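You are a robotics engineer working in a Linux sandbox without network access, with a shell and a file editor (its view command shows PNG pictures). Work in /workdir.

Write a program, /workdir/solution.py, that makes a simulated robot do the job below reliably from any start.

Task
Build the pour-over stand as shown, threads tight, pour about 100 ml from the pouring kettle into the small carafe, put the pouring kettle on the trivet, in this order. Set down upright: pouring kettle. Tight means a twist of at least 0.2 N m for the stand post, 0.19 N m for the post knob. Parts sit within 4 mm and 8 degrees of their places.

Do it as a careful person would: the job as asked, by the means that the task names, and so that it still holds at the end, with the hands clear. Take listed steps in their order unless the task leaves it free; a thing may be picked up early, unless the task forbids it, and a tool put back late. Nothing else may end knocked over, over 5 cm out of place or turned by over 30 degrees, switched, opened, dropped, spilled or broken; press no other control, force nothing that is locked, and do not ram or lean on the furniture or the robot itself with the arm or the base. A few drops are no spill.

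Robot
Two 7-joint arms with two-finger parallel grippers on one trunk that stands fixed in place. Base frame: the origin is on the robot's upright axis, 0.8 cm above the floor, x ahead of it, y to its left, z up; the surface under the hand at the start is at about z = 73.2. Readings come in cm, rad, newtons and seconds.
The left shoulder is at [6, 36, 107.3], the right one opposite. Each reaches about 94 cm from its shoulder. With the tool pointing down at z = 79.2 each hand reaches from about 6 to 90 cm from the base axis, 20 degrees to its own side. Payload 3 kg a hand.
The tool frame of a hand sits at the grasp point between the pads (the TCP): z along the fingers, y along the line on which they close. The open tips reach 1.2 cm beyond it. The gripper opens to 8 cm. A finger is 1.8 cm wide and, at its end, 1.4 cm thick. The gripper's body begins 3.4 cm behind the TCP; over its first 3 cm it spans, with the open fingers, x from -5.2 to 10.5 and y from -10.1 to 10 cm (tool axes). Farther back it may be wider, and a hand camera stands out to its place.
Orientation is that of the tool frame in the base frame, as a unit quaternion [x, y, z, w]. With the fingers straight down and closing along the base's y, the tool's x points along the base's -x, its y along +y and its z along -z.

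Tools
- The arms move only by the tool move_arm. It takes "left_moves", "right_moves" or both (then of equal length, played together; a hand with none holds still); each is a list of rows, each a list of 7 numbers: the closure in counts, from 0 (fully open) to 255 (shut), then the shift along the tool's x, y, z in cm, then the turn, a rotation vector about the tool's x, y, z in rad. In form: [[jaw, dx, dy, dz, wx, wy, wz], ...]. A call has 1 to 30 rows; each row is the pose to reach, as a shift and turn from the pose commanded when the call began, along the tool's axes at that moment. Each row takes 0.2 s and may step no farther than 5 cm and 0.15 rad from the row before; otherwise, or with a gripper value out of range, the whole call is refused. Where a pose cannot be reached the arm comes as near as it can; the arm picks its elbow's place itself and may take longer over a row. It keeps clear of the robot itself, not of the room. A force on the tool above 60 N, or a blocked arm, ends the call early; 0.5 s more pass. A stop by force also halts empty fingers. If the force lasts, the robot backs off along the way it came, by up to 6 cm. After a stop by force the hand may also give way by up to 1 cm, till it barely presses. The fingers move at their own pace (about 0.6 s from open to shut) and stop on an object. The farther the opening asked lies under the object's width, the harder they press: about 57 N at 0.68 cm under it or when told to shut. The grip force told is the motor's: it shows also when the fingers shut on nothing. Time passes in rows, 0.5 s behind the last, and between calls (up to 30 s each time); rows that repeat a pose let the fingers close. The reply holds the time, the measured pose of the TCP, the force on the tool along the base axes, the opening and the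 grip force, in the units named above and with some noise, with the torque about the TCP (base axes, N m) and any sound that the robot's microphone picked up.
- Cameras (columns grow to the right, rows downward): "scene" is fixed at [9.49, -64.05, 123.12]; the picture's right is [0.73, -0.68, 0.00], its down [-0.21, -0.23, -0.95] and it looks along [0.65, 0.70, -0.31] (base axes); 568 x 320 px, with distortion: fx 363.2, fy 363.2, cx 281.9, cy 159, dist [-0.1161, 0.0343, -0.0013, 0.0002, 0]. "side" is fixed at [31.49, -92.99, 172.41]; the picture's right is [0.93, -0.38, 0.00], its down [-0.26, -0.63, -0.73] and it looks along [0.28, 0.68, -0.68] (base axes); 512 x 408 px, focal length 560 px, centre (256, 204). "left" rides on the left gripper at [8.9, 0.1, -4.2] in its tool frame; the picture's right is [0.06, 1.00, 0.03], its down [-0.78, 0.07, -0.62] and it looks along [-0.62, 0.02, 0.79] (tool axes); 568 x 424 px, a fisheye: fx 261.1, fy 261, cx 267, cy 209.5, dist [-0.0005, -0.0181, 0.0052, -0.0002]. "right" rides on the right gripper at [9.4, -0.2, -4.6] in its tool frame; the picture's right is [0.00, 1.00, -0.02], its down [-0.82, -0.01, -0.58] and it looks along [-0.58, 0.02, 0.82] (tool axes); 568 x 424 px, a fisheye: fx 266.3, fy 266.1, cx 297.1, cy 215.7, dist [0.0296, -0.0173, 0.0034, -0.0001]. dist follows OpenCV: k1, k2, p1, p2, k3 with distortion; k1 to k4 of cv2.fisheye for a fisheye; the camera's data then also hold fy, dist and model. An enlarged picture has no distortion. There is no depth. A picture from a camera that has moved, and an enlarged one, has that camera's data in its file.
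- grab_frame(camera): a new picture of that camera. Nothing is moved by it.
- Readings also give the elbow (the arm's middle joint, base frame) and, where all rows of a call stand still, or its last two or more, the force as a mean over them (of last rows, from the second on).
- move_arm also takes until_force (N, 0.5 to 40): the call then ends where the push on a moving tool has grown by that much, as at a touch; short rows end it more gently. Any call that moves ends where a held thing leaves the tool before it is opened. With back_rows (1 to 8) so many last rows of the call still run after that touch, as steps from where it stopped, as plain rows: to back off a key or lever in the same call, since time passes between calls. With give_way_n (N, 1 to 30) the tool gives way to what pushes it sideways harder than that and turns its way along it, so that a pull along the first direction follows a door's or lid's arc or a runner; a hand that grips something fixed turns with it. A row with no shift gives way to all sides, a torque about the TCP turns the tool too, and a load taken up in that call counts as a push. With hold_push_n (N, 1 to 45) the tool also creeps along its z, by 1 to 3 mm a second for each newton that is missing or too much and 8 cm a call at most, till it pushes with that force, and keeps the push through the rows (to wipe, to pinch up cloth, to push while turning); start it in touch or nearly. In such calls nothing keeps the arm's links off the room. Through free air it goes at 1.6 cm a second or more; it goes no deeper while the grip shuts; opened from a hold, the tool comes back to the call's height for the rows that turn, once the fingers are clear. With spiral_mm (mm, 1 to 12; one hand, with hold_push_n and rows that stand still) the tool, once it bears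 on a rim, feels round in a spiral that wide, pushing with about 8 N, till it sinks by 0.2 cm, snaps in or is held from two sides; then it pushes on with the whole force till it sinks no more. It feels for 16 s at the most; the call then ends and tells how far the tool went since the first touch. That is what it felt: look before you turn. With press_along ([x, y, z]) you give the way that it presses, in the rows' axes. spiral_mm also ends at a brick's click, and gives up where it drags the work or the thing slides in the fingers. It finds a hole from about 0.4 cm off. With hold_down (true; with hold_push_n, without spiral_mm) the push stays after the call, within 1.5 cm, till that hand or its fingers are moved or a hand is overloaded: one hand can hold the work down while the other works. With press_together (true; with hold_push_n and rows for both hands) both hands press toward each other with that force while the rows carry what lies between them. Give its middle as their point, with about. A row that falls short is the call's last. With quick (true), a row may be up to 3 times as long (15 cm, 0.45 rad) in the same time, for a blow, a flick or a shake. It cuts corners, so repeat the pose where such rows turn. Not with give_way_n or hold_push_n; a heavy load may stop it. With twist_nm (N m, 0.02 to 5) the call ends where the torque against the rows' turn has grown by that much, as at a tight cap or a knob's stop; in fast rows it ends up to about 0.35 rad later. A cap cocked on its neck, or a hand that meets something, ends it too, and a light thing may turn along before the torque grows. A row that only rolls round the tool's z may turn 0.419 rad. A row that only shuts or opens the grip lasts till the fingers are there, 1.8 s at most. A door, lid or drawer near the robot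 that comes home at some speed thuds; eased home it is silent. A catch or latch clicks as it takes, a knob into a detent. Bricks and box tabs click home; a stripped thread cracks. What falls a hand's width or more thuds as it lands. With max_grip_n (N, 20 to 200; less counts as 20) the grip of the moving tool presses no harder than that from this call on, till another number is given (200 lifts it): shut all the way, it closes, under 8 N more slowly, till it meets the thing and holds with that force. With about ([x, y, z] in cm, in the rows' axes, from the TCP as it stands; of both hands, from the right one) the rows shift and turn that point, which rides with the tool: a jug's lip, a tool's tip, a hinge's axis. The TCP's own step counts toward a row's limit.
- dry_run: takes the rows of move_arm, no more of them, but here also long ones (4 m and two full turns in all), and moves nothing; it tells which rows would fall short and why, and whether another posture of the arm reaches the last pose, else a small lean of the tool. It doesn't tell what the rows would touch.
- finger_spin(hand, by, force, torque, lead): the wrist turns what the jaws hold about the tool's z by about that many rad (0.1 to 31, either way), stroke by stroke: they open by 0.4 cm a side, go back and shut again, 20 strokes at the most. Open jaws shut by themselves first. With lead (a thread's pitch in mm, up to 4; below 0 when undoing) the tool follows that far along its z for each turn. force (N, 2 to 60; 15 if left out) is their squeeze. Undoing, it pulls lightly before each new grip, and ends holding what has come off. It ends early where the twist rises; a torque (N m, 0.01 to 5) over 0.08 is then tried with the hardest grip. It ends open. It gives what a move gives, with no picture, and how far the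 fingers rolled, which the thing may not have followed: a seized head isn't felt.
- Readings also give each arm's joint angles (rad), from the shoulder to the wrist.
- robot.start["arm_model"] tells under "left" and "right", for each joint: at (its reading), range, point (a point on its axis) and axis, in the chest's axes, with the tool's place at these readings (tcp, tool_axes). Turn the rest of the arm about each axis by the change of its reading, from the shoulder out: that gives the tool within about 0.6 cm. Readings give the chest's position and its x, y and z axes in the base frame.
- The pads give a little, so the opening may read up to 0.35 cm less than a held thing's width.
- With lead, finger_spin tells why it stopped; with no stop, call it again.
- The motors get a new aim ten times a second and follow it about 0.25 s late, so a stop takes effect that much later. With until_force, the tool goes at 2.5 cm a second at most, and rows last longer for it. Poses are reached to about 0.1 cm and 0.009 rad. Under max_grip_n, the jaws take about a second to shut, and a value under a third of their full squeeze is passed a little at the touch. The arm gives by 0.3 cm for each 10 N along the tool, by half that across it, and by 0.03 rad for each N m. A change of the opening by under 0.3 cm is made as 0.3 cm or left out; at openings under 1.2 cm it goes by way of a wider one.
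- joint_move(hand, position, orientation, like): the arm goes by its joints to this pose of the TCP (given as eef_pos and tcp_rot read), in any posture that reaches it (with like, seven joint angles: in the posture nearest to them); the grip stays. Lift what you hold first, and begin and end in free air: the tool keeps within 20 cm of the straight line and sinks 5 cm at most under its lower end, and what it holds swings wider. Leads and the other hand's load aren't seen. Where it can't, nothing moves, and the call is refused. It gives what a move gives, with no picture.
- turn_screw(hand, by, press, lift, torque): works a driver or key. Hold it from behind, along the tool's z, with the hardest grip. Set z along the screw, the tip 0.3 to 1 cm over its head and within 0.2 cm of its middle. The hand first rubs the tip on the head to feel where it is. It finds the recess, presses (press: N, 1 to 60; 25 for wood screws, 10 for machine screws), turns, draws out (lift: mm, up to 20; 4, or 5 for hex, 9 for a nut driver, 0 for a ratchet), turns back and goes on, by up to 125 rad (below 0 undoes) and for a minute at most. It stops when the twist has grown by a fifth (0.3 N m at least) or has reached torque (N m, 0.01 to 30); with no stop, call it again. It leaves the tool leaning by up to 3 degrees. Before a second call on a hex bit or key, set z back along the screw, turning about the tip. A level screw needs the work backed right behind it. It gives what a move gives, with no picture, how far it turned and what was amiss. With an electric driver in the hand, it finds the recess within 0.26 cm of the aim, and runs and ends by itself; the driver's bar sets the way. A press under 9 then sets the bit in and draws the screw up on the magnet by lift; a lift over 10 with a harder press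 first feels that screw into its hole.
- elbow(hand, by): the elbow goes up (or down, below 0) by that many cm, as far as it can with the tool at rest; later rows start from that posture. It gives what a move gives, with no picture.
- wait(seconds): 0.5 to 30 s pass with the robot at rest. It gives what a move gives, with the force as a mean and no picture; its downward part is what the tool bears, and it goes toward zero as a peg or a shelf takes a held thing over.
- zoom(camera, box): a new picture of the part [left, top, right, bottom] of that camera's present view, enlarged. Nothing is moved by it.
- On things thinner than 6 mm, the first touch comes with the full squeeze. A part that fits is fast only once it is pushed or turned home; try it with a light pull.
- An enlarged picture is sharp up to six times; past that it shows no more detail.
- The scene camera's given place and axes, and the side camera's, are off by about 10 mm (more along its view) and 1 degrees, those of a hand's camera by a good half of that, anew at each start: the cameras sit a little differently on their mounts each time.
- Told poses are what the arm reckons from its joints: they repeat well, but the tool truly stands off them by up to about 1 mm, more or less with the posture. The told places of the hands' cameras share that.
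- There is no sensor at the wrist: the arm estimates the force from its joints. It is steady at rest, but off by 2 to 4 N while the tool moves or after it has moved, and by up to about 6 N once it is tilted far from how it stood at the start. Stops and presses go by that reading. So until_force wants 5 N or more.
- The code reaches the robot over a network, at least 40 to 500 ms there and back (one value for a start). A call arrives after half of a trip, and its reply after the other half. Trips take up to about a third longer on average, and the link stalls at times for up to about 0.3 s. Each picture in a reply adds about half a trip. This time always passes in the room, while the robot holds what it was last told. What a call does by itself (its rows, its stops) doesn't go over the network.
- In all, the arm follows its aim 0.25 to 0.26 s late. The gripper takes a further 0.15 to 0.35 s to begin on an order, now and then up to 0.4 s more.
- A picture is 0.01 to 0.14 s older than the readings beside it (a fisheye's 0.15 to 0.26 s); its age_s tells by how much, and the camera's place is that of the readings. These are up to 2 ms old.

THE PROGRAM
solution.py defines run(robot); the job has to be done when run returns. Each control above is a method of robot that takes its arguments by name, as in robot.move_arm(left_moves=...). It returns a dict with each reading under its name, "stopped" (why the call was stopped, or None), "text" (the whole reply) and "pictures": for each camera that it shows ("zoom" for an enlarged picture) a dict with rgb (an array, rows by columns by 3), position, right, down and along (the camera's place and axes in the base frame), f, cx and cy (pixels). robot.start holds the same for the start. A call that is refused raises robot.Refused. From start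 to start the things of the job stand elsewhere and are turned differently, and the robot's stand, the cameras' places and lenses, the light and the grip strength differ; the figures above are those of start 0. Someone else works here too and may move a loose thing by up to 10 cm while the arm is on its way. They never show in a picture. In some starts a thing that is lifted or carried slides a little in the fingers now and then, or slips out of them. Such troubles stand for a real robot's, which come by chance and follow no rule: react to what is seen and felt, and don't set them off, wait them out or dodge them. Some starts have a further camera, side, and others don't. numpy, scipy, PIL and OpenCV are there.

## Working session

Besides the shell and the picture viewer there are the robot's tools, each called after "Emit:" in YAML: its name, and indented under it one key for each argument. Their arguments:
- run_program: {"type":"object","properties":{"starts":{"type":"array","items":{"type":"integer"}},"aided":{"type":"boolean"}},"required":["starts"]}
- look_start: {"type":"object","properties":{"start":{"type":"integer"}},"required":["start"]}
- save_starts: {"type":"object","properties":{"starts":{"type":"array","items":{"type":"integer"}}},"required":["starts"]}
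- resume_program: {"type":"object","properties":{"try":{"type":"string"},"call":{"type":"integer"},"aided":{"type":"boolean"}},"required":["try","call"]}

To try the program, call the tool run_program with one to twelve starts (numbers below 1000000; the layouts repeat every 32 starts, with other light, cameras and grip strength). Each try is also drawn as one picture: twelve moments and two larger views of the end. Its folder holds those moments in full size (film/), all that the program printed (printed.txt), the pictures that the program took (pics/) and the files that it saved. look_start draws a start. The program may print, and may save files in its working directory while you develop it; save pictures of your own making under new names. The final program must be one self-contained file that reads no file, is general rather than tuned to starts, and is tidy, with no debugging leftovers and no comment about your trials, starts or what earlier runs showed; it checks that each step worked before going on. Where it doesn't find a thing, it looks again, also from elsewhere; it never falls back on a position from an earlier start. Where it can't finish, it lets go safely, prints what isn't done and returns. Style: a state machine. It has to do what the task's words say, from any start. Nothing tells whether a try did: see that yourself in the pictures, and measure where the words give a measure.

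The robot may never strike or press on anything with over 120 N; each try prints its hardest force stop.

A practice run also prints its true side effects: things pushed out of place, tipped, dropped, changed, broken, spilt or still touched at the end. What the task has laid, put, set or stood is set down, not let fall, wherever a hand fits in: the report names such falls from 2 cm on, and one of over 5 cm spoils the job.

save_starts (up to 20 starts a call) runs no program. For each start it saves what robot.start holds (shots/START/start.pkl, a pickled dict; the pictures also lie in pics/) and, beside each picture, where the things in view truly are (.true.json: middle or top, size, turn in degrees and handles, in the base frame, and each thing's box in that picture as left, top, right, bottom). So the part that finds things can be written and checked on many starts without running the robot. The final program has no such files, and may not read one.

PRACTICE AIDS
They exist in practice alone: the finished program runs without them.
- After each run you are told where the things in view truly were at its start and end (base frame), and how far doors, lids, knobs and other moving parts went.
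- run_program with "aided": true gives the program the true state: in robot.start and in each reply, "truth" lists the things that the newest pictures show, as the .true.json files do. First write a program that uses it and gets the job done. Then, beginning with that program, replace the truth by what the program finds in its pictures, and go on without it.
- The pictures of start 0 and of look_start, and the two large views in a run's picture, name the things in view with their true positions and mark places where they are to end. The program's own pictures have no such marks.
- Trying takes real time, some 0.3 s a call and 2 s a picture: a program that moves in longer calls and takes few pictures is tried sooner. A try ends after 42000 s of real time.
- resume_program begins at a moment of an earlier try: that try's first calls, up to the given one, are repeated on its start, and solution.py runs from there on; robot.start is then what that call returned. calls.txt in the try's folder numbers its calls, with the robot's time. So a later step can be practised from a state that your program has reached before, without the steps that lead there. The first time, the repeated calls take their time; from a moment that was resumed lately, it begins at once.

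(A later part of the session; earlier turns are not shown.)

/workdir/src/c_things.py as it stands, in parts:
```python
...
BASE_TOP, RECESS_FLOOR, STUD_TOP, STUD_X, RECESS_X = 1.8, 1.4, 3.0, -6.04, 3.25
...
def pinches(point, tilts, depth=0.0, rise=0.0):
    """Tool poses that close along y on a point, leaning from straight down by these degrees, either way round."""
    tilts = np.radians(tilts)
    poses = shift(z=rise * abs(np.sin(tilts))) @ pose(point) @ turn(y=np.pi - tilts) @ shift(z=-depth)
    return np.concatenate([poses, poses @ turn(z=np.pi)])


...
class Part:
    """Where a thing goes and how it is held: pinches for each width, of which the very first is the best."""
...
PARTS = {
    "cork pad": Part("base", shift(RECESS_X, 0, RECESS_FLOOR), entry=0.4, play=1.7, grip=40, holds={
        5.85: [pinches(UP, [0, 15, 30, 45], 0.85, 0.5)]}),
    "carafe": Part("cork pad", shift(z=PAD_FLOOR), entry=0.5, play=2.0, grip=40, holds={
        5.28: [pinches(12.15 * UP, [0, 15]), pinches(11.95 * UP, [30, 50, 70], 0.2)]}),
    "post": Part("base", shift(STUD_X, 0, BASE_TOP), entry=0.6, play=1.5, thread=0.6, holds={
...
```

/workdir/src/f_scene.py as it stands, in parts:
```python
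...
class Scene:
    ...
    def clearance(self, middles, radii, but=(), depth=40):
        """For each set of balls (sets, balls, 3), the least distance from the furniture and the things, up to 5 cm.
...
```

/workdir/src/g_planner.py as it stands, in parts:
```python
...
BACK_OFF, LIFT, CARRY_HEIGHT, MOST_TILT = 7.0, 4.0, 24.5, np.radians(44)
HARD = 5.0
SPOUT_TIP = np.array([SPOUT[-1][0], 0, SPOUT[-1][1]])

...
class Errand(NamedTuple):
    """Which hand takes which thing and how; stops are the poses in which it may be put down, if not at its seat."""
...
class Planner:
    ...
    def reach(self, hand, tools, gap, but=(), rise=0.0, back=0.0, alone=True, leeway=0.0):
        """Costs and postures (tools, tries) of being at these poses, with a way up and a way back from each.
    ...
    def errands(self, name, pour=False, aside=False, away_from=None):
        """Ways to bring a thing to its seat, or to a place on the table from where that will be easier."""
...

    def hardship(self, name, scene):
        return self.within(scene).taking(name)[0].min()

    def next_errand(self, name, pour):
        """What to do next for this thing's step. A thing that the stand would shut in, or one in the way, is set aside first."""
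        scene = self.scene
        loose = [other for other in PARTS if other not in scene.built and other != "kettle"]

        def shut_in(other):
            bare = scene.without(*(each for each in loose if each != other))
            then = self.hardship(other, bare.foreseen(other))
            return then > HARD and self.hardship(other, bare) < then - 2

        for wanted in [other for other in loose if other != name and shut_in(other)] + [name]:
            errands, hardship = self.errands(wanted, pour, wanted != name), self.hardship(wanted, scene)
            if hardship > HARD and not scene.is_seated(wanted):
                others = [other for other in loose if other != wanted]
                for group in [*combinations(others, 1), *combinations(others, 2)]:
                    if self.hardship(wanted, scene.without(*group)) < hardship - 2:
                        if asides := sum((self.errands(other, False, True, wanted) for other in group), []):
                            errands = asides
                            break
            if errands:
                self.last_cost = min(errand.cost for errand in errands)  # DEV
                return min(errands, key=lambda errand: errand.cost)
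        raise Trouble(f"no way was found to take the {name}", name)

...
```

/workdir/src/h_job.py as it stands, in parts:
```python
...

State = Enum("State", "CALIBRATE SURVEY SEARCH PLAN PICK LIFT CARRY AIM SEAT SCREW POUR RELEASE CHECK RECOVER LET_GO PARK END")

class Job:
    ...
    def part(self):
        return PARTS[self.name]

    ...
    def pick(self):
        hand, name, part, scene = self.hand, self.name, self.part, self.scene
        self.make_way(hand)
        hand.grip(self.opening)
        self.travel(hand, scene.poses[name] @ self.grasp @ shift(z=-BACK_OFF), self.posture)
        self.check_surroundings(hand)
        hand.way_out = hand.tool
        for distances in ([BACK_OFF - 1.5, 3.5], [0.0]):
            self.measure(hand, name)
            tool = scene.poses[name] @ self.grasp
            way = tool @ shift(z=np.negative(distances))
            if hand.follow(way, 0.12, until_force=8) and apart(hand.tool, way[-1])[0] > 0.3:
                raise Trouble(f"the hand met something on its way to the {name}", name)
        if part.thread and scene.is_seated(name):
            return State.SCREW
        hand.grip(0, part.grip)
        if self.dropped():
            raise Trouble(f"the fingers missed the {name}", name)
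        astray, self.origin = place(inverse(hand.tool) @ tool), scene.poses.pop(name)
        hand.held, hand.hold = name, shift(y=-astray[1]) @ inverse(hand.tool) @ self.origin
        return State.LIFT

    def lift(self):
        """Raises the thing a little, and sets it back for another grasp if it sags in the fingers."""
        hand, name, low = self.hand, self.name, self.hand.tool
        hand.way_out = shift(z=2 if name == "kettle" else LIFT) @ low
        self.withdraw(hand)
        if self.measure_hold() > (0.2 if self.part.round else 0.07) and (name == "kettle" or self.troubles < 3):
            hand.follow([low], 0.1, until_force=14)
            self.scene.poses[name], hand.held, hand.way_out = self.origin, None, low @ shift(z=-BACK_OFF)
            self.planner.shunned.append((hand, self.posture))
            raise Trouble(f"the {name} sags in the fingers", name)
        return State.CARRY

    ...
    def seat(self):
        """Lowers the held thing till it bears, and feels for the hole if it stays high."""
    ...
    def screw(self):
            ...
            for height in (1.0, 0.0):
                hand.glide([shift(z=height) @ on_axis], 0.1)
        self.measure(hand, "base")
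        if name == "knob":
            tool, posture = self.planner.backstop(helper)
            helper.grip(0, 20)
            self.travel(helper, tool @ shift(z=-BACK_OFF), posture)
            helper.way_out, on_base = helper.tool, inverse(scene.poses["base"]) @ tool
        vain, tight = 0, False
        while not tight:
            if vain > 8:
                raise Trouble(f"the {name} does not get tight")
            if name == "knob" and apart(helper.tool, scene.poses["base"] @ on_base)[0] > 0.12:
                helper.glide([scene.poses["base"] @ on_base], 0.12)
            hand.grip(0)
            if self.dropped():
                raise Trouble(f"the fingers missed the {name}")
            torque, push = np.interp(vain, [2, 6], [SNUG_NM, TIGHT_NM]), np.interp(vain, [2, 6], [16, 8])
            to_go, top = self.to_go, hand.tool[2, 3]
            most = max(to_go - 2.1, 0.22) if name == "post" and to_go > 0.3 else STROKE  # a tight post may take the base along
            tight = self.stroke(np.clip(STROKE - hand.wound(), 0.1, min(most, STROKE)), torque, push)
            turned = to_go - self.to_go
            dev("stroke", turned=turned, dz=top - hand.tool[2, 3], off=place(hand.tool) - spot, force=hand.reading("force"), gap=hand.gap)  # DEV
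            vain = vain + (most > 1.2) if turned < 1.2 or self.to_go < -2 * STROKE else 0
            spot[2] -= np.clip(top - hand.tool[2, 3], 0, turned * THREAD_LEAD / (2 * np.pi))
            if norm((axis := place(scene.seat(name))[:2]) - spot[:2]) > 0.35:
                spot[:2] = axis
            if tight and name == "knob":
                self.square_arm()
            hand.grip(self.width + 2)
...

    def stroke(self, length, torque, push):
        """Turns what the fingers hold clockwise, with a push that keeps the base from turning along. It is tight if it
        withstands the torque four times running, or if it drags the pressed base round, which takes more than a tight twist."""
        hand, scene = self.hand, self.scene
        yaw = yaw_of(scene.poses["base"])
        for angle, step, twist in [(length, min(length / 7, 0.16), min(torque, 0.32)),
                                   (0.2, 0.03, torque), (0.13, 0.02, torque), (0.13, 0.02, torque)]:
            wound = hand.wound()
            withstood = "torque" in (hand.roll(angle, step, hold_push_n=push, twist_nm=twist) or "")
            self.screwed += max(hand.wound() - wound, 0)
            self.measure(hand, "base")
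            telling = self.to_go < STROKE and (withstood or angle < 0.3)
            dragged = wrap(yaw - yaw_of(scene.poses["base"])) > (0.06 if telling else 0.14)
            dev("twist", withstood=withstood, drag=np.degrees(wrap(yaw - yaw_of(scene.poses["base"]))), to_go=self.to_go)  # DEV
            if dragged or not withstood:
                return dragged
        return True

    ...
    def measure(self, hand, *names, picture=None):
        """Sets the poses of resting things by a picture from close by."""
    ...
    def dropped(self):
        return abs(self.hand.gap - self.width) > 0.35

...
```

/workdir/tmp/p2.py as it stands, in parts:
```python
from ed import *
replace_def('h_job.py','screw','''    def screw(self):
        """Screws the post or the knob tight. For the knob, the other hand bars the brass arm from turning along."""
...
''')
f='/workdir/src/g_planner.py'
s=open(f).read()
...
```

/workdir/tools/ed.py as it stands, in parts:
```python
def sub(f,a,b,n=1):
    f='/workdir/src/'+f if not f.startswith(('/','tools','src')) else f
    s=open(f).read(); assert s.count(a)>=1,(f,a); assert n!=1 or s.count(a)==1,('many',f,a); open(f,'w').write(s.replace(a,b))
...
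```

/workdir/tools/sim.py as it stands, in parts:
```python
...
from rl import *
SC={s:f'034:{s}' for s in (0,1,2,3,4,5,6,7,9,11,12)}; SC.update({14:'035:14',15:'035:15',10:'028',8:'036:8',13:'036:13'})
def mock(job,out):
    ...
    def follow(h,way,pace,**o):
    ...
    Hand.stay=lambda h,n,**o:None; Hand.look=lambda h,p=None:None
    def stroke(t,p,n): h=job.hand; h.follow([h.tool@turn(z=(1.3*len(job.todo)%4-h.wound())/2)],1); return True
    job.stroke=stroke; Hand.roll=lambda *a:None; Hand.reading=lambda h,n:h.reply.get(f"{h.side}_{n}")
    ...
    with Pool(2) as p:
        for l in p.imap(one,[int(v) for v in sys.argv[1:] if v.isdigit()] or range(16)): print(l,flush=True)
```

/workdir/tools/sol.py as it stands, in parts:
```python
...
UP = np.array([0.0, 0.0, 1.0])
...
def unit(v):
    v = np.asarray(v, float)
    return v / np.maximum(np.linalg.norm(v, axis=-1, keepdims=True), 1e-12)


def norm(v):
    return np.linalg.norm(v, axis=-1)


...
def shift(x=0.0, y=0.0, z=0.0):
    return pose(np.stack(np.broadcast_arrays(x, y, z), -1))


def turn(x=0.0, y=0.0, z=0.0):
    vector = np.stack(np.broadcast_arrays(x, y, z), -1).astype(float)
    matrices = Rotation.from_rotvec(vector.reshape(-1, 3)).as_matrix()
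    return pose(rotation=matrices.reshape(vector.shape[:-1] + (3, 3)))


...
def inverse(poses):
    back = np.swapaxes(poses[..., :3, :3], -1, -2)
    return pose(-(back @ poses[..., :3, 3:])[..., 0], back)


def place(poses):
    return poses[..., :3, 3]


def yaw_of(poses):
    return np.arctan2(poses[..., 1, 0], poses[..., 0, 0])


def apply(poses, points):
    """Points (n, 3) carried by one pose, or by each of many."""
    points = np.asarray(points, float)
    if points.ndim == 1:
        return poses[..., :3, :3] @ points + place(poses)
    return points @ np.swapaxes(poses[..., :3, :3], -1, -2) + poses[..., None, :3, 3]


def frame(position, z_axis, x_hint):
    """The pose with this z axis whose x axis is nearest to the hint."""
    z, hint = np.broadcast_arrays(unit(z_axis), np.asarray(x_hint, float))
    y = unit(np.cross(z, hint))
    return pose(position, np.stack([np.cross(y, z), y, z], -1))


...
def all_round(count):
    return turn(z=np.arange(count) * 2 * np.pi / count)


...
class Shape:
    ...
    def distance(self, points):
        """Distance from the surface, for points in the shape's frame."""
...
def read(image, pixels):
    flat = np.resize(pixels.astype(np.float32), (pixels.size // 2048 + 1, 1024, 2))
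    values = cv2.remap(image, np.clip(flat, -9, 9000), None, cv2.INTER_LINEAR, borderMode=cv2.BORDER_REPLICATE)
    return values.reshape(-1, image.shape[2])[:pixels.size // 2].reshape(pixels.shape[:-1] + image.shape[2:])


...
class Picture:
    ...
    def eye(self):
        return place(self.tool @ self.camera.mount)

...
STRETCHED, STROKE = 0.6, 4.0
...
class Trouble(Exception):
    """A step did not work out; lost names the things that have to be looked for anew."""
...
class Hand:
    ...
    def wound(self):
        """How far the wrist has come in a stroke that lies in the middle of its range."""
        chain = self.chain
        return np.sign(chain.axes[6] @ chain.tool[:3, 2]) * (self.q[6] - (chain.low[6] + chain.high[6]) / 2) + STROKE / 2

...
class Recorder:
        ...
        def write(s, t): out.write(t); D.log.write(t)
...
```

```bash
cd /workdir && PYTHONPATH=tools python - <<'E'
from ed import *
s=open('src/c_things.py').read().rstrip('\n')
s+='''
STUD = Part("base", np.eye(4), entry=0, play=2.0, holds={0.9: [shift(STUD_X) @ all_round(24) @ pinches(3.45 * UP, [0])[0]]})
'''
open('src/c_things.py','w').write(s)
sub('g_planner.py','HARD = 5.0\n','HARD, FARTHEST_STUD = 5.0, 77.8\n')
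sub('g_planner.py','''    def hardship(self, name, scene):''','''    def pulls(self, loose):
        """Where the arms would hardly reach over the built stand: ways to draw the bare base nearer, or to make room for that."""
        scene, stud = self.scene, self.scene.seat("post")
        hand = min(self.hands, key=lambda hand: norm(hand.chain.points[0] - place(stud)))
        way, askew = (hand.chain.points[0] - place(stud)) * [1, 1, 0], np.linspace(-0.6, 0.6, 7)
        if norm(way) < FARTHEST_STUD or len(scene.built) > 1:
            return []
        steps = apply(turn(z=askew), unit(way)) * np.minimum((norm(way) - FARTHEST_STUD + 1) / np.cos(askew), 3.5)[:, None]
        goals = frame(place(stud) + steps, UP, 11 * stud[:3, 0] - steps) @ inverse(PARTS["post"].seat)
        hulls = apply(goals, scene.shapes["base"].hull)
        best = np.argmax(sum(np.minimum(scene.clearance(hulls, 0, ["base", *but]), 1) for but in ((), loose)) - 0.2 * abs(askew))
        for other in loose:
            if scene.shapes[other].distance(apply(inverse(scene.poses[other]), hulls[best])).min() < 0.4:
                if asides := self.errands(other, False, True, "base"):
                    return asides
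        cost, postures = self.reach(hand, scene.poses["base"] @ STUD.grasps, STUD.openings[0], ["base"], back=BACK_OFF)
        return [Errand(cost[g, k], "base", hand, STUD.grasps[g], STUD.widths[g], postures[g, k], goals[[best]])
                for g, k in np.argwhere(np.isfinite(cost))]

    def hardship(self, name, scene):''')
sub('g_planner.py','''        for wanted in [other for other in loose if other != name and shut_in(other)] + [name]:
''','''        if pulls := self.pulls(loose):
            return min(pulls, key=lambda errand: errand.cost)
        for wanted in [other for other in loose if other != name and shut_in(other)] + [name]:
''')
sub('h_job.py','PLAN PICK LIFT','PLAN PICK PULL LIFT')
sub('h_job.py','return PARTS[self.name]','return PARTS.get(self.name, STUD)')
sub('h_job.py','''        if self.dropped():
            raise Trouble(f"the fingers missed the {name}", name)
        astray,''','''        if self.dropped():
            raise Trouble(f"the fingers missed the {name}", name)
        if name == "base":
            return State.PULL
        astray,''')
sub('h_job.py','''    def lift(self):
''','''    def pull(self):
        """Slides the base by its stud to where the arms reach better."""
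        hand, poses = self.hand, self.scene.poses
        hold = inverse(hand.tool) @ poses["base"]
        hand.follow([self.stops[0] @ inverse(hold)], 0.06, until_force=15)
        poses["base"] = frame([*place(hand.tool @ hold)[:2], self.scene.table], UP, (hand.tool @ hold)[:3, 0])
        hand.way_out = hand.tool @ shift(z=-BACK_OFF)
        self.measure(hand, "base")
        return State.RELEASE

    def lift(self):
''')
sub('h_job.py','''        vain, tight = 0, False
''','''        vain, tight, yaw = 0, False, yaw_of(scene.poses["base"])
''')
sub('h_job.py','''            tight = self.stroke(np.clip(STROKE - hand.wound(), 0.1, min(most, STROKE)), torque, push)
''','''            yaw = yaw_of(scene.poses["base"]) if to_go > 2 else yaw
            tight = self.stroke(np.clip(STROKE - hand.wound(), 0.1, min(most, STROKE)), torque, push, yaw)
''')
sub('h_job.py','''    def stroke(self, length, torque, push):
        """Turns what the fingers hold clockwise, with a push that keeps the base from turning along. It is tight if it
        withstands the torque four times running, or if it drags the pressed base round, which takes more than a tight twist."""
        hand, scene = self.hand, self.scene
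        yaw = yaw_of(scene.poses["base"])
''','''    def stroke(self, length, torque, push, yaw):
        """Turns what the fingers hold clockwise, with a push that keeps the base at its yaw. It is tight if it withstands
        the torque four times running, or if it drags the pressed base round, which takes more than a tight twist."""
        hand, scene = self.hand, self.scene
''')
s=open('tools/sim.py').read()
s=s.replace("def stroke(t,p,n):","def stroke(t,p,n,y):").replace("13:'036:13'})","13:'036:13'}); SC.update({s:f'059:{s}' for s in range(16,22)})").replace("or range(16)","or sorted(SC)")
open('tools/sim.py','w').write(s)
E
python tools/build.py dev && cd tools && (time python sim.py 2>&1 | tail -40) 2>&1 | cut -c1-220
```

```text
2138 lines
0 cork:R2.5 cara:R2.0 post:Rv8.1 post:R1.6 bras:L1.7 knob:L2.1 stop2.6 drip:L1.7 kett:R3.2 view3.2 | swing 119 cpu 19
1 cork:L2.4 cara:L2.4 post:Lv8.4 post:L1.6 bras:L1.7 knob:L2.1 stop2.4 drip:L1.7 kett:R3.2 view3.2 | swing 131 cpu 17
2 cara:Lv6.3 cork:L5.3 cara:R1.6 post:Rv20.4 post:Rv8.0 post:R1.7 bras:L2.0 knob:L2.1 stop3.5 drip:L1.7 kett:R3.7 view3.7 | swing 149 cpu 37
3 cork:L4.0 cara:L1.6 post:Lv18.6 post:Lv10.4 post:L1.6 bras:L1.7 knob:L2.1 stop2.7 drip:L1.8 kett:L3.6 view3.6 | swing 121 cpu 28
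multiprocessing.pool.RemoteTraceback: 
"""
Traceback (most recent call last):
  File "/workdir/tools/sim.py", line 44, in one
    def one(s): return f'{s} '+simulate(job_at(SC[s],state='PLAN'),*first)
                               ~~~~~~~~^^^^^^^^^^^^^^^^^^^^^^^^^^^^^^^^^^^
  File "/workdir/tools/sim.py", line 38, in simulate
    if st is State.PLAN and job.state is State.PICK: out.append('%s:%s%s%.1f'%(job.name[:4],job.hand.side[0].upper(),'v'*(job.stops is not None),job.planner.last_cost))
                                                                                                                                                 ^^^^^^^^^^^^^^^^^^^^^
AttributeError: 'Planner' object has no attribute 'last_cost'
"""

The above exception was the direct cause of the following exception:

Traceback (most recent call last):
  File "/workdir/tools/sim.py", line 46, in <module>
    for l in p.imap(one,[int(v) for v in sys.argv[1:] if v.isdigit()] or sorted(SC)): print(l,flush=True)
             ~~~~~~^^^^^^^^^^^^^^^^^^^^^^^^^^^^^^^^^^^^^^^^^^^^^^^^^^^^^^^^^^^^^^^^^
AttributeError: 'Planner' object has no attribute 'last_cost'

real	0m55.259s
user	1m48.993s
sys	0m0.231s
```

```bash
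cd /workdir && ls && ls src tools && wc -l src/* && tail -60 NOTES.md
```

```text
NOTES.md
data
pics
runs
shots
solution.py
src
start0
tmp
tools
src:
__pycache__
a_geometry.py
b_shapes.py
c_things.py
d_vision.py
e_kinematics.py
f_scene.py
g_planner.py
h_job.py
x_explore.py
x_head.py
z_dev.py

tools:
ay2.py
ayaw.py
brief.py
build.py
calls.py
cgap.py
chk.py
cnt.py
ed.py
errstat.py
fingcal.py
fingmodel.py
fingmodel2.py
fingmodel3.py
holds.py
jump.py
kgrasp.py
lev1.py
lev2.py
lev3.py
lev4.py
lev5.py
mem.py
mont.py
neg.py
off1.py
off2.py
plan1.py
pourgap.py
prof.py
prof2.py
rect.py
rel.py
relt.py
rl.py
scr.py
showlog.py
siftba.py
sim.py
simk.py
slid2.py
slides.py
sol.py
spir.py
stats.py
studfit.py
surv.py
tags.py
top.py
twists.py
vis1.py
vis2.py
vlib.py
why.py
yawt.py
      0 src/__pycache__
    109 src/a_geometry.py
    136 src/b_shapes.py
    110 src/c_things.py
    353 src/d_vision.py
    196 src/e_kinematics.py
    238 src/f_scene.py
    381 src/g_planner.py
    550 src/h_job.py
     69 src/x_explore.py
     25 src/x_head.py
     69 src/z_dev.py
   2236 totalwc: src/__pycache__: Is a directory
```

```bash
cd /workdir && cat tools/sim.py && cat src/g_planner.py
```

```text
"""sim.py [starts]: runs the state machine on kinematics alone (no vision), from surveyed scenes"""
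from rl import *
SC={s:f'034:{s}' for s in (0,1,2,3,4,5,6,7,9,11,12)}; SC.update({14:'035:14',15:'035:15',10:'028',8:'036:8',13:'036:13'}); SC.update({s:f'059:{s}' for s in range(16,22)})
def mock(job,out):
    def swing(h,a,q): h.t+=abs(q-h.q).max()*3+.5; h.q,h.tool=q.copy(),h.chain.forward(q[None])[0][0]
    def follow(h,way,pace,**o):
        if 'until_force' in o and h.held: way=[shift(z=0.7)@way[-1]]
        a=h.tool
        for b in way:
            far,ang=apart(a,b)
            for s in np.linspace(0,1,int(far/2+ang/.1)+2)[1:]:
                q,sl=h.chain.track(h.q[None],blend(a,b,s)[None])
                if sl[0]<0: out.append(f'[SLACK {job.state.name} {sl[0]:.2f}]')
                h.q=q[0]
            a=b
        h.tool=a.copy()
    def grip(h,o,f=200): h.gap=o if o else (job.width if h is job.hand else 0)
    Hand.swing,Hand.follow,Hand.grip=swing,follow,grip
    Hand.stay=lambda h,n,**o:None; Hand.look=lambda h,p=None:None
    def stroke(t,p,n,y): h=job.hand; h.follow([h.tool@turn(z=(1.3*len(job.todo)%4-h.wound())/2)],1); return True
    job.stroke=stroke; Hand.roll=lambda *a:None; Hand.reading=lambda h,n:h.reply.get(f"{h.side}_{n}")
    for h in job.hands: h.t=0
    job.measure=job.measure_hold=job.check_surroundings=job.square_arm=lambda *a:0
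    job.check=job.step_done
    def pour():
        hand,helper,scene=job.hand,job.helper,job.scene; helper.grip(8)
        job.travel(helper,*job.planner.level_view(helper,yaw_of(job.goal))); out.append('view%.1f'%job.planner.last_cost)
        job.tip(MOST_TILT); r=job.planner.arm_room(hand,hand.q[None])[0]
        if r<1.5: out.append('[ARMS %.1f]'%r)
        job.tip(0.); return job.step_done()
    job.pour=pour
def simulate(job,first='cork pad'):
    out=[]; mock(job,out); job.todo=list(STEPS)[list(STEPS).index(first):]; job.scene=job.planner.scene=job.scene.foreseen(first.replace('water','kettle')); job.troubles=0; job.stops=None; t=time.process_time()
    while job.state is not State.END:
        st=job.state
        try: job.state=getattr(job,st.name.lower())()
        except Trouble as e: out.append(f'TROUBLE {st.name}: {e}'); break
        if st is State.PLAN and job.state is State.PICK: out.append('%s:%s%s%.1f'%(job.name[:4],job.hand.side[0].upper(),'v'*(job.stops is not None),job.planner.last_cost))
        if st is State.SCREW and job.name=='knob': out.append('stop%.1f'%job.planner.last_cost)
    return ' '.join(out)+' | swing %.0f cpu %.0f'%(sum(h.t for h in job.hands),time.process_time()-t)
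if __name__=='__main__':
    from multiprocessing import Pool
    first=[a for a in sys.argv[1:] if not a.isdigit()]
    def one(s): return f'{s} '+simulate(job_at(SC[s],state='PLAN'),*first)
    with Pool(2) as p:
        for l in p.imap(one,[int(v) for v in sys.argv[1:] if v.isdigit()] or sorted(SC)): print(l,flush=True)
from f_scene import *


# ---------------------------------------------------------------- planning

BACK_OFF, LIFT, CARRY_HEIGHT, MOST_TILT = 7.0, 4.0, 24.5, np.radians(44)
HARD, FARTHEST_STUD = 5.0, 77.8
SPOUT_TIP = np.array([SPOUT[-1][0], 0, SPOUT[-1][1]])


def strain(clearance, slack):
    """The cost of working with this much room (cm) and joint slack (rad); infinite where there is too little."""
    clearance, slack = np.minimum(clearance, 3) - 0.15, np.minimum(slack, 0.6) - 0.03
    return np.where((clearance > 0) & (slack > 0), 1 / (abs(clearance) + 0.1) + 0.25 / (abs(slack) + 0.02), np.inf)


def rise_over(name):
    """How high above its seat a thing is brought before it is set in."""
    return PARTS[name].thread + PARTS[name].entry + 3.2


class Errand(NamedTuple):
    """Which hand takes which thing and how; stops are the poses in which it may be put down, if not at its seat."""
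    cost: float
    name: str
    hand: Hand
    grasp: np.ndarray
    width: float
    posture: np.ndarray
    stops: np.ndarray


class Planner:
    """Chooses grasps, postures, viewpoints and ways that keep clear of everything."""

    def __init__(self, scene, hands, coming=()):
        self.scene, self.hands, self.coming = scene, hands, coming
        self.shunned, self.chance = [], np.random.default_rng(0)

    def within(self, scene):
        return Planner(scene, self.hands)

    def other(self, hand):
        return self.hands[hand is self.hands[0]]

    def hand_room(self, tools, gap, but=()):
        """The hand's clearance at these poses; the finger tips may come close to the table."""
        balls = hand_balls(gap)
        height = tools[:, 2, :3] @ balls[:, :3].T + tools[:, 2, 3:] - balls[:, 3] - self.scene.table
        height[:, :-len(PALM)] += 1.5 * (height[:, :-len(PALM)] > 0.2)
        room = height.min(1)
        above = np.flatnonzero(room > 0)
        for some in np.split(above, range(200, len(above), 200)):
            room[some] = np.minimum(room[some], self.scene.clearance(apply(tools[some], balls[:, :3]), balls[:, 3], but))
        return room

    def load_room(self, name, poses, but=()):
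        hull = self.scene.shapes[name].hull
        points = apply(poses, hull[thin_out(hull, 1.6)])
        return np.minimum(points[..., 2].min(1) - self.scene.table, self.scene.clearance(points, 0.3, [name, *but]))

    def other_room(self, hand, middles, radii):
        """For each set of balls, the distance from the other arm and what it holds, now and in its coming postures."""
        other = self.other(hand)
        postures = np.array([other.q, *self.coming])
        theirs, sizes = other.chain.bulk(postures)
        if other.held:
            hull = self.scene.shapes[other.held].hull
            load = apply(other.chain.forward(postures)[0] @ other.hold, hull[thin_out(hull, 6)])
            theirs, sizes = np.concatenate([theirs, load], 1), np.r_[sizes, np.ones(load.shape[1])]
        return np.min([(norm(middles[:, :, None] - balls) - radii[:, None] - sizes).min((1, 2)) for balls in theirs], 0)

    def arm_room(self, hand, q, alone=False):
        """The arm's clearance from the room, from the robot's body and, unless it is alone, from the other arm."""
        middles, radii = hand.chain.bulk(q)
        arm, size = middles[:, :len(FOREARM) + 3], radii[:len(FOREARM) + 3] + 0.5
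        room = np.min([self.scene.clearance(arm, size), (arm[..., 2] - size).min(1) - self.scene.table,
                       (box_distance(middles[:, 2:], [-20, -44, 0], [15, 44, 118]) - radii[2:]).min(1)], 0)
        return room if alone else np.minimum(room, self.other_room(hand, middles, radii) / 2)

    def reach(self, hand, tools, gap, but=(), rise=0.0, back=0.0, alone=True, leeway=0.0):
        """Costs and postures (tools, tries) of being at these poses, with a way up and a way back from each.
        The leeway is how much of the margin round the arm and hand may be used up."""
        legs = [shift(z=up * share) @ tools @ shift(z=-out * share)
                for up, out in ((rise, 0), (0, back)) if up or out for share in (0.4, 1)]
        room = np.full(len(tools), np.inf)
        for leg in [tools, *legs]:
            room[room > 0.15] = np.minimum(room[room > 0.15], self.hand_room(leg[room > 0.15], gap, but) + leeway)
        near = (room > 0.15) & (norm(apply(tools, [0, 0, -21]) - hand.chain.points[0]) < 82)
        cost, postures = np.full((len(tools), 6), np.inf), np.zeros((len(tools), 6, 7))
        if near.any():
            postures[near], slack = hand.chain.solve(tools[near])
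            i, k = np.nonzero(slack > 0.03)
            i, slack = np.flatnonzero(near)[i], slack[i, k]
            if len(i):
                q = postures[i, k]
                arm_room = self.arm_room(hand, q, alone)
                for leg in legs[1::2]:
                    then, its_slack = hand.chain.track(q, leg[i], 5)
                    slack, arm_room = np.minimum(slack, its_slack), np.minimum(arm_room, self.arm_room(hand, then, alone))
                twist = 0.15 * abs(q[:, [2, 4]]).sum(1) + 0.03 * norm(q - hand.q)
                cost[i, k] = strain(np.minimum(room[i], arm_room + leeway), slack) + twist
        return cost, postures

    def dislike(self, name):
        """What each grasp of a thing costs against the best one; infinite where the open hand would touch the thing."""
        part = PARTS[name]
        balls = np.array([hand_balls(opening) for opening in part.openings])
        room = (self.scene.shapes[name].distance(apply(part.grasps, balls[..., :3])) - balls[..., 3]).min(1)
        cost = 1.2 * norm(part.grasps[:, :3, 2] - part.grasps[0, :3, 2]) * (name != "kettle")
        if not part.round:  # held by one end, a thing sags between pads that close across its length
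            cost += (9 + 12 * len(self.shunned)) * part.grasps[:, 1, 1] ** 2 * part.for_seat
        return np.where(room > -0.2, cost, np.inf)

    def handle(self, hand, name, poses, grasps, placing, leeway=0.0):
        """Costs and postures (grasps, poses, tries) of taking a thing up from these poses, or of setting it down there."""
        part = PARTS[name]
        tools = (poses @ grasps[:, None]).reshape(-1, 4, 4)
        but, rise = ([name, part.parent], rise_over(name)) if placing else ([name], LIFT)
        cost, postures = self.reach(hand, tools, part.openings.max(), but, rise, BACK_OFF, leeway=leeway)
        return cost.reshape(len(grasps), len(poses), 6), postures.reshape(len(grasps), len(poses), 6, 7)

    def pouring(self, yaws, tilt):
        """The kettle's poses at this tilt, with the spout's tip near the dripper's middle and the spout 1 cm off its rim."""
        tilted = shift(-0.7) @ turn(y=tilt) @ pose(-SPOUT_TIP)
        points = apply(tilted, self.scene.shapes["kettle"].surface[::5])
        outside = np.maximum(norm(points[:, :2]) - self.scene.shapes["dripper"].high[0], 0)
        height = np.max(np.sqrt(1 - outside[outside < 1] ** 2) - points[outside < 1, 2], initial=2.0)
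        return pose(place(self.scene.seat("dripper")) + UP * (DRIPPER_TOP + height)) @ turn(z=yaws) @ tilted

    def level_ways(self, hand, postures, starts, grasps, goals, pour, extra=0.0):
        """The best way to carry the kettle upright from one of the starts to one of the goals, and to pour or let go.
        Gives its cost, the numbers of its start and goal, and the tool's poses up to a place over the goal."""
        s, g, long_way = (v.ravel() for v in np.mgrid[:len(starts), :len(goals), :2])
        swing = wrap(yaw_of(goals[g]) - yaw_of(starts[s]))
        swing -= 2 * np.pi * np.sign(swing) * long_way
        s, g, swing = s[abs(swing) < 4.5], g[abs(swing) < 4.5], swing[abs(swing) < 4.5]
        first = shift(z=np.maximum(self.scene.table + LIFT - starts[s, 2, 3], 0)) @ starts[s] @ grasps[s]
        last = shift(z=0.0 if pour else LIFT) @ goals[g] @ grasps[s]
        high = [shift(z=self.scene.table + CARRY_HEIGHT - (end @ inverse(grasps[s]))[:, 2, 3]) @ end for end in (first, last)]
        high = [pose(unit((hand.chain.points[0] - place(top)) * [1, 1, 0]) * abs(top - end)[:, 2, 3:] * 0.25) @ top
                for top, end in zip(high, (first, last))]
        unturned = pose(place(high[1])) @ turn(z=-swing) @ pose(rotation=high[1][:, :3, :3])
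        way = [blend(first, high[0], share) for share in np.linspace(0, 1, 5)]
        for share in np.linspace(0, 1, 13)[1:]:
            between = blend(high[0], unturned, share)
            way.append(pose(place(between)) @ turn(z=swing * share) @ pose(rotation=between[:, :3, :3]))
        way += [blend(high[1], last, share) for share in np.linspace(0, 1, 5)[1:]]
        if pour:
            tail = [self.pouring(yaw_of(goals[g]), tilt) @ grasps[s] for tilt in np.linspace(0, MOST_TILT, 6)[1:]]
        else:
            tail = [goals[g] @ grasps[s] @ shift(z=-BACK_OFF * share) for share in (0, 0.5, 1)]
        tools = np.stack(way + tail, 1)
        q, slack = np.tile(postures[s, None], (1, tools.shape[1], 1)), np.ones(len(s))
        for k in range(tools.shape[1]):
            live = slack > 0.03
            if live.any():
                q[live, k], now = hand.chain.track(q[live, k - 1], tools[live, k], 3)
                slack[live] = np.minimum(slack[live], now)
        effort = 0.08 * norm(np.diff(q, axis=1)).sum(1) + np.broadcast_to(extra, (len(starts), len(goals)))[s, g]
        hope, best = strain(3, slack) + effort, (np.inf, 0, 0, None)
        for i in np.argsort(hope)[:250]:
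            if hope[i] + 0.3 < best[0]:
                loads = tools[i] @ inverse(grasps[s[i]])
                room = min(self.hand_room(tools[i], PARTS["kettle"].openings.max(), ["kettle"]).min(),
                           self.load_room("kettle", loads[:len(way) - 4 * pour]).min(), self.arm_room(hand, q[i], True).min(),
                           self.load_room("kettle", loads, ["dripper"]).min() if pour else 3)
                if (cost := strain(room, slack[i]) + effort[i]) < best[0]:
                    best = cost, s[i], g[i], tools[i, :len(way)]
        return best

    def goals(self, name, pour):
        """The poses in which a thing may be brought to its place."""
        if pour:
            return self.pouring(np.arange(24) * np.pi / 12, 0.0)
        return shift(z=PARTS[name].thread) @ self.scene.seat(name) @ all_round(1 if name == "brass arm" else 24)

    def taking(self, name):
        """Costs and postures (hands, grasps, turns, tries) of taking a thing up from where it is."""
        poses = self.scene.poses[name] @ all_round(24 if PARTS[name].round else 1)
        cost, postures = map(np.array, zip(*(self.handle(hand, name, poses, PARTS[name].grasps, False) for hand in self.hands)))
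        for hand, posture in self.shunned:
            cost[self.hands.index(hand)] += 3.0 * (norm(postures[self.hands.index(hand)] - posture) < 0.6)
        caught = self.load_room(name, shift(z=[2.5, 4, 5.5, 7]) @ poses[0], self.scene.built).min() < 0.3
        return cost + self.dislike(name)[:, None, None] + HARD * caught, postures

    def setting(self, name, places, final):
        """The costs (hands, grasps, places) of setting a thing down, in the best of each place's turns."""
        usable = PARTS[name].for_seat | (not final)
        cost = np.full((2, len(usable), len(places)), np.inf)
        for its_cost, hand in zip(cost, self.hands):
            tries = self.handle(hand, name, places.reshape(-1, 4, 4), PARTS[name].grasps[usable], final)[0]
            its_cost[usable] = tries.reshape(usable.sum(), *places.shape[:2], 6).min((2, 3))
        return cost

    def transfers(self, name, taking, places, extra, final, pour=False):
        """For each hand, the cheapest errand that brings a thing to one of the places, which have these extra costs."""
        part, at, errands = PARTS[name], self.scene.poses[name], []
        setting = [None] * 2 if name == "kettle" else self.setting(name, places, final)
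        for hand, cost, postures, then in zip(self.hands, *taking, setting):
            cost = np.where((part.for_seat | (not final))[:, None, None], cost, np.inf)
            if not np.isfinite(cost).any() or not len(places):
                continue
            if name == "kettle":
                g, t, k = np.unravel_index(np.argsort(cost, None), cost.shape)
                unlike = np.sort(np.unique(np.c_[g, np.round(postures[g, t, k] / 2)], axis=0, return_index=True)[1])
                g, t, k = (v[unlike][np.isfinite(cost[g, t, k][unlike])][:20] for v in (g, t, k))
                total, i, goal, _ = self.level_ways(hand, postures[g, t, k], np.tile(at, (len(g), 1, 1)), part.grasps[g],
                                                    places[:, 0], pour, cost[g, t, k, None] + extra)
                g, t, k = g[i], t[i], k[i]
            else:
                totals = cost[..., None] + (then + extra)[:, None, None]
                total, (g, t, k, goal) = totals.min(), np.unravel_index(totals.argmin(), totals.shape)
            grasp = all_round(cost.shape[1])[t] @ part.grasps[g]
            errands.append(Errand(total, name, hand, grasp, part.widths[g], postures[g, t, k], None if final else places[goal]))
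        return errands

    def errands(self, name, pour=False, aside=False, away_from=None):
        """Ways to bring a thing to its seat, or to a place on the table from where that will be easier."""
        later, taking = self.within(self.scene.foreseen(name)), self.taking(name)
        goals = later.goals(name, pour)[:, None]
        errands = [] if aside else self.transfers(name, taking, goals, 0.0, True, pour)
        if np.isfinite(taking[0]).any() and all(errand.cost > 8 for errand in errands) and not later.scene.is_seated(name):
            places = self.scene.free_places(name)
            there, finish = later.setting(name, places, False), later.setting(name, goals[::3], True).min(2)
            for _ in range(2):
                onward = (there + (self.dislike(name) + finish)[..., None]).min((0, 1)) + 3
                finish = np.minimum(finish, (there + onward).min(2, initial=np.inf))
            if away_from:
                hull = apply(self.scene.poses[away_from], self.scene.shapes[away_from].hull)
                onward += 20 * ramp(norm(place(places[:, :1]) - hull).min(1), 18, 8) ** 2
            errands += self.transfers(name, taking, places, onward, False)
        return [errand for errand in errands if np.isfinite(errand.cost)]

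    def pulls(self, loose):
        """Where the arms would hardly reach over the built stand: ways to draw the bare base nearer, or to make room for that."""
        scene, stud = self.scene, self.scene.seat("post")
        hand = min(self.hands, key=lambda hand: norm(hand.chain.points[0] - place(stud)))
        way, askew = (hand.chain.points[0] - place(stud)) * [1, 1, 0], np.linspace(-0.6, 0.6, 7)
        if norm(way) < FARTHEST_STUD or len(scene.built) > 1:
            return []
        steps = apply(turn(z=askew), unit(way)) * np.minimum((norm(way) - FARTHEST_STUD + 1) / np.cos(askew), 3.5)[:, None]
        goals = frame(place(stud) + steps, UP, 11 * stud[:3, 0] - steps) @ inverse(PARTS["post"].seat)
        hulls = apply(goals, scene.shapes["base"].hull)
        best = np.argmax(sum(np.minimum(scene.clearance(hulls, 0, ["base", *but]), 1) for but in ((), loose)) - 0.2 * abs(askew))
        for other in loose:
            if scene.shapes[other].distance(apply(inverse(scene.poses[other]), hulls[best])).min() < 0.4:
                if asides := self.errands(other, False, True, "base"):
                    return asides
        cost, postures = self.reach(hand, scene.poses["base"] @ STUD.grasps, STUD.openings[0], ["base"], back=BACK_OFF)
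        return [Errand(cost[g, k], "base", hand, STUD.grasps[g], STUD.widths[g], postures[g, k], goals[[best]])
                for g, k in np.argwhere(np.isfinite(cost))]

    def hardship(self, name, scene):
        return self.within(scene).taking(name)[0].min()

    def next_errand(self, name, pour):
        """What to do next for this thing's step. A thing that the stand would shut in, or one in the way, is set aside first."""
        scene = self.scene
        loose = [other for other in PARTS if other not in scene.built and other != "kettle"]

        def shut_in(other):
            bare = scene.without(*(each for each in loose if each != other))
            then = self.hardship(other, bare.foreseen(other))
            return then > HARD and self.hardship(other, bare) < then - 2

        if pulls := self.pulls(loose):
            return min(pulls, key=lambda errand: errand.cost)
        for wanted in [other for other in loose if other != name and shut_in(other)] + [name]:
            errands, hardship = self.errands(wanted, pour, wanted != name), self.hardship(wanted, scene)
            if hardship > HARD and not scene.is_seated(wanted):
                others = [other for other in loose if other != wanted]
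                for group in [*combinations(others, 1), *combinations(others, 2)]:
                    if self.hardship(wanted, scene.without(*group)) < hardship - 2:
                        if asides := sum((self.errands(other, False, True, wanted) for other in group), []):
                            errands = asides
                            break
            if errands:
                self.last_cost = min(errand.cost for errand in errands)  # DEV
                return min(errands, key=lambda errand: errand.cost)
        raise Trouble(f"no way was found to take the {name}", name)

    def cheapest(self, cost, postures, tools, purpose):
        if not np.isfinite(cost).any():
            raise Trouble(f"no way was found to {purpose}")
        i, k = np.unravel_index(cost.argmin(), cost.shape)
        self.last_cost = cost[i, k]  # DEV
        return tools[i], postures[i, k]

    def detour(self, hand, cost, postures):
        """An extra cost for each possible posture to which the straight way is barred."""
        extra, possible = np.zeros(cost.shape), np.isfinite(cost)
        if possible.any():
            room = [self.arm_room(hand, hand.q + (postures[possible] - hand.q) * share) for share in (0.3, 0.5, 0.7, 0.85)]
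            extra[possible] = 2 * ramp(np.min(room, 0), 4, -2)
        return extra

    def viewpoint(self, hand, target, distances, slopes, earlier=(), subject=()):
        """A tool pose and posture from which the camera sees the target freely, away from the earlier eyes."""
        far, slope, bearing, roll = (v.ravel() for v in np.meshgrid(
            distances, np.radians(slopes), np.arange(18) * np.pi / 9, np.arange(4) * np.pi / 2))
        gaze = slanting(bearing, slope)
        eyes = target - gaze * far[:, None]
        tools = frame(eyes, gaze, UP) @ turn(z=roll) @ turn(y=0.4) @ pose(-place(hand.camera.mount))
        cost, postures = self.reach(hand, tools, 8, alone=False)
        lines = target + (eyes - target)[:, None] * np.linspace(0.15, 0.8, 14)[:, None]
        sight = np.minimum(self.scene.clearance(lines, 0, subject), self.other_room(hand, lines, np.zeros(1)) + 2)
        cost += 3 * ramp(sight, 4.5, 1)[:, None]
        for eye in earlier:
            cost += 2 * ramp(norm(unit(eye - target) + gaze), 0.6, 0)[:, None]
        return self.cheapest(cost + self.detour(hand, cost, postures), postures, tools, "look at the work")

    def level_view(self, hand, yaw):
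        """The pose and posture in which a hand watches the carafe while the other one pours."""
        pourer = self.other(hand)
        coming = [pourer.q]
        for tilt in np.linspace(0, MOST_TILT + 0.1, 4)[1:]:
            coming.append(pourer.chain.track(coming[-1][None], self.pouring([yaw], tilt) @ inverse(pourer.hold))[0][0])
        middle = place(self.scene.poses["carafe"]) + 4 * UP
        return Planner(self.scene, self.hands, coming[2:]).viewpoint(hand, middle, [27, 36], [17, 25], (), self.scene.built[:3])

    def backstop(self, hand):
        """A pose in which shut fingers bar the brass arm's ring from turning, clear of the other hand as it spins."""
        bearing, slope, roll = (np.radians(v.ravel()) for v in np.meshgrid(range(75, 136, 15), [3, 15, 27], range(-90, 91, 30)))
        tools, ahead = frame(0 * UP, slanting(bearing, slope), -UP) @ turn(z=roll), heading(bearing)
        corners = apply(tools, [(x, y, 1.2) for x in (-0.7, 0.7) for y in (-1.3, 1.3)])
        tools = self.scene.seat("brass arm") @ pose(
            [SPAN, 0, 0.3] - ahead * (3.4 + np.sum(corners * ahead[:, None], -1).max(1))[:, None]
            - UP * corners[..., 2].mean(1)[:, None] * 0.5) @ tools
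        balls = np.r_[PALM, HAND_BULK[:3]]
        middles = apply(inverse(self.other(hand).tool) @ tools, balls[:, :3])
        swept = (np.maximum(norm(middles[..., :2]) - 11.2, middles[..., 2] + 2.2) - balls[:, 3]).min(1)
        cost, postures = self.reach(hand, tools, 0, ["brass arm"], back=BACK_OFF, alone=False)
        cost += (strain(swept + 1, 1) + abs(bearing - 1.77) + 0.5 * abs(roll))[:, None] + self.detour(hand, cost, postures)
        return self.cheapest(cost, postures, tools, "steady the brass arm")

    def route(self, hand, goal):
        """Postures that lead to the goal posture by straight moves of the joints, through free air."""
        chain, ends = hand.chain, np.array([hand.q, goal])
        tools = chain.forward(ends)[0]
        inward = unit(([25, 0, 0] + 0.5 * chain.points[0] - place(tools)) * [1, 1, 0])
        nodes = [ends, [(turned, -0.3, 0, 1.8, 0, 1.5, ends[:, 6].mean()) for turned in (-0.5, 0, 0.5)]]
        for offset in (UP + 0.1 * inward, UP + inward, 0.3 * UP + inward, 0.5 * UP - tools[:, :3, 2]):
            q = ends
            for far in (6, 13, 20, 28):
                q, slack = chain.track(q, pose(unit(offset) * far) @ tools, 5)
                nodes.append(q[slack > 0.03])
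        nodes.append(np.linspace(*ends, 60) + self.chance.normal(0, 0.4, (60, 7)))
        nodes = np.concatenate(nodes)

        def room(q):
            poses = chain.forward(q)[0]
            least = np.minimum(self.hand_room(poses, hand.gap), self.arm_room(hand, q))
            return np.minimum(least, self.load_room(hand.held, poses @ hand.hold)) if hand.held else least

        def risk(a, b):
            length = abs(a - b) @ [70, 70, 50, 55, 25, 25, 12] + 1e-6
            q = a + (b - a) * np.linspace(0, 1, int(length / 3) + 3)[:, None]
            if room(q[2::4]).min() < -1:
                return np.inf
            free, low = room(q), ramp(chain.forward(q)[0][:, 2, 3] - self.scene.table, 16, 8)
            if free.min() < min(1.0, free[0] - 0.1, free[-1] - 0.1):
                return np.inf
            return length * np.mean(0.12 * np.maximum(3.5 - free, 0) ** 2 + 0.1 * low)

        nodes = nodes[(room(nodes) > 1.0) & (chain.slack(nodes) > 0.03) | (np.arange(len(nodes)) < 2)]
        spots = place(chain.forward(nodes)[0])
        cost, known = 1.2 + 2 * norm(nodes[:, None] - nodes) + 0.04 * norm(spots[:, None] - spots), set()
        while True:
            before = csgraph.dijkstra(cost, indices=0, return_predecessors=True)[1]
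            if before[1] < 0:
                raise Trouble(f"no free way was found for the {hand.side} arm")
            path = [1]
            while path[0]:
                path.insert(0, before[path[0]])
            unknown = [(a, b) for a, b in zip(path, path[1:]) if (a, b) not in known]
            if not unknown:
                return nodes[path]
            for a, b in unknown:
                cost[a, b] += risk(nodes[a], nodes[b])
                known.add((a, b))
```

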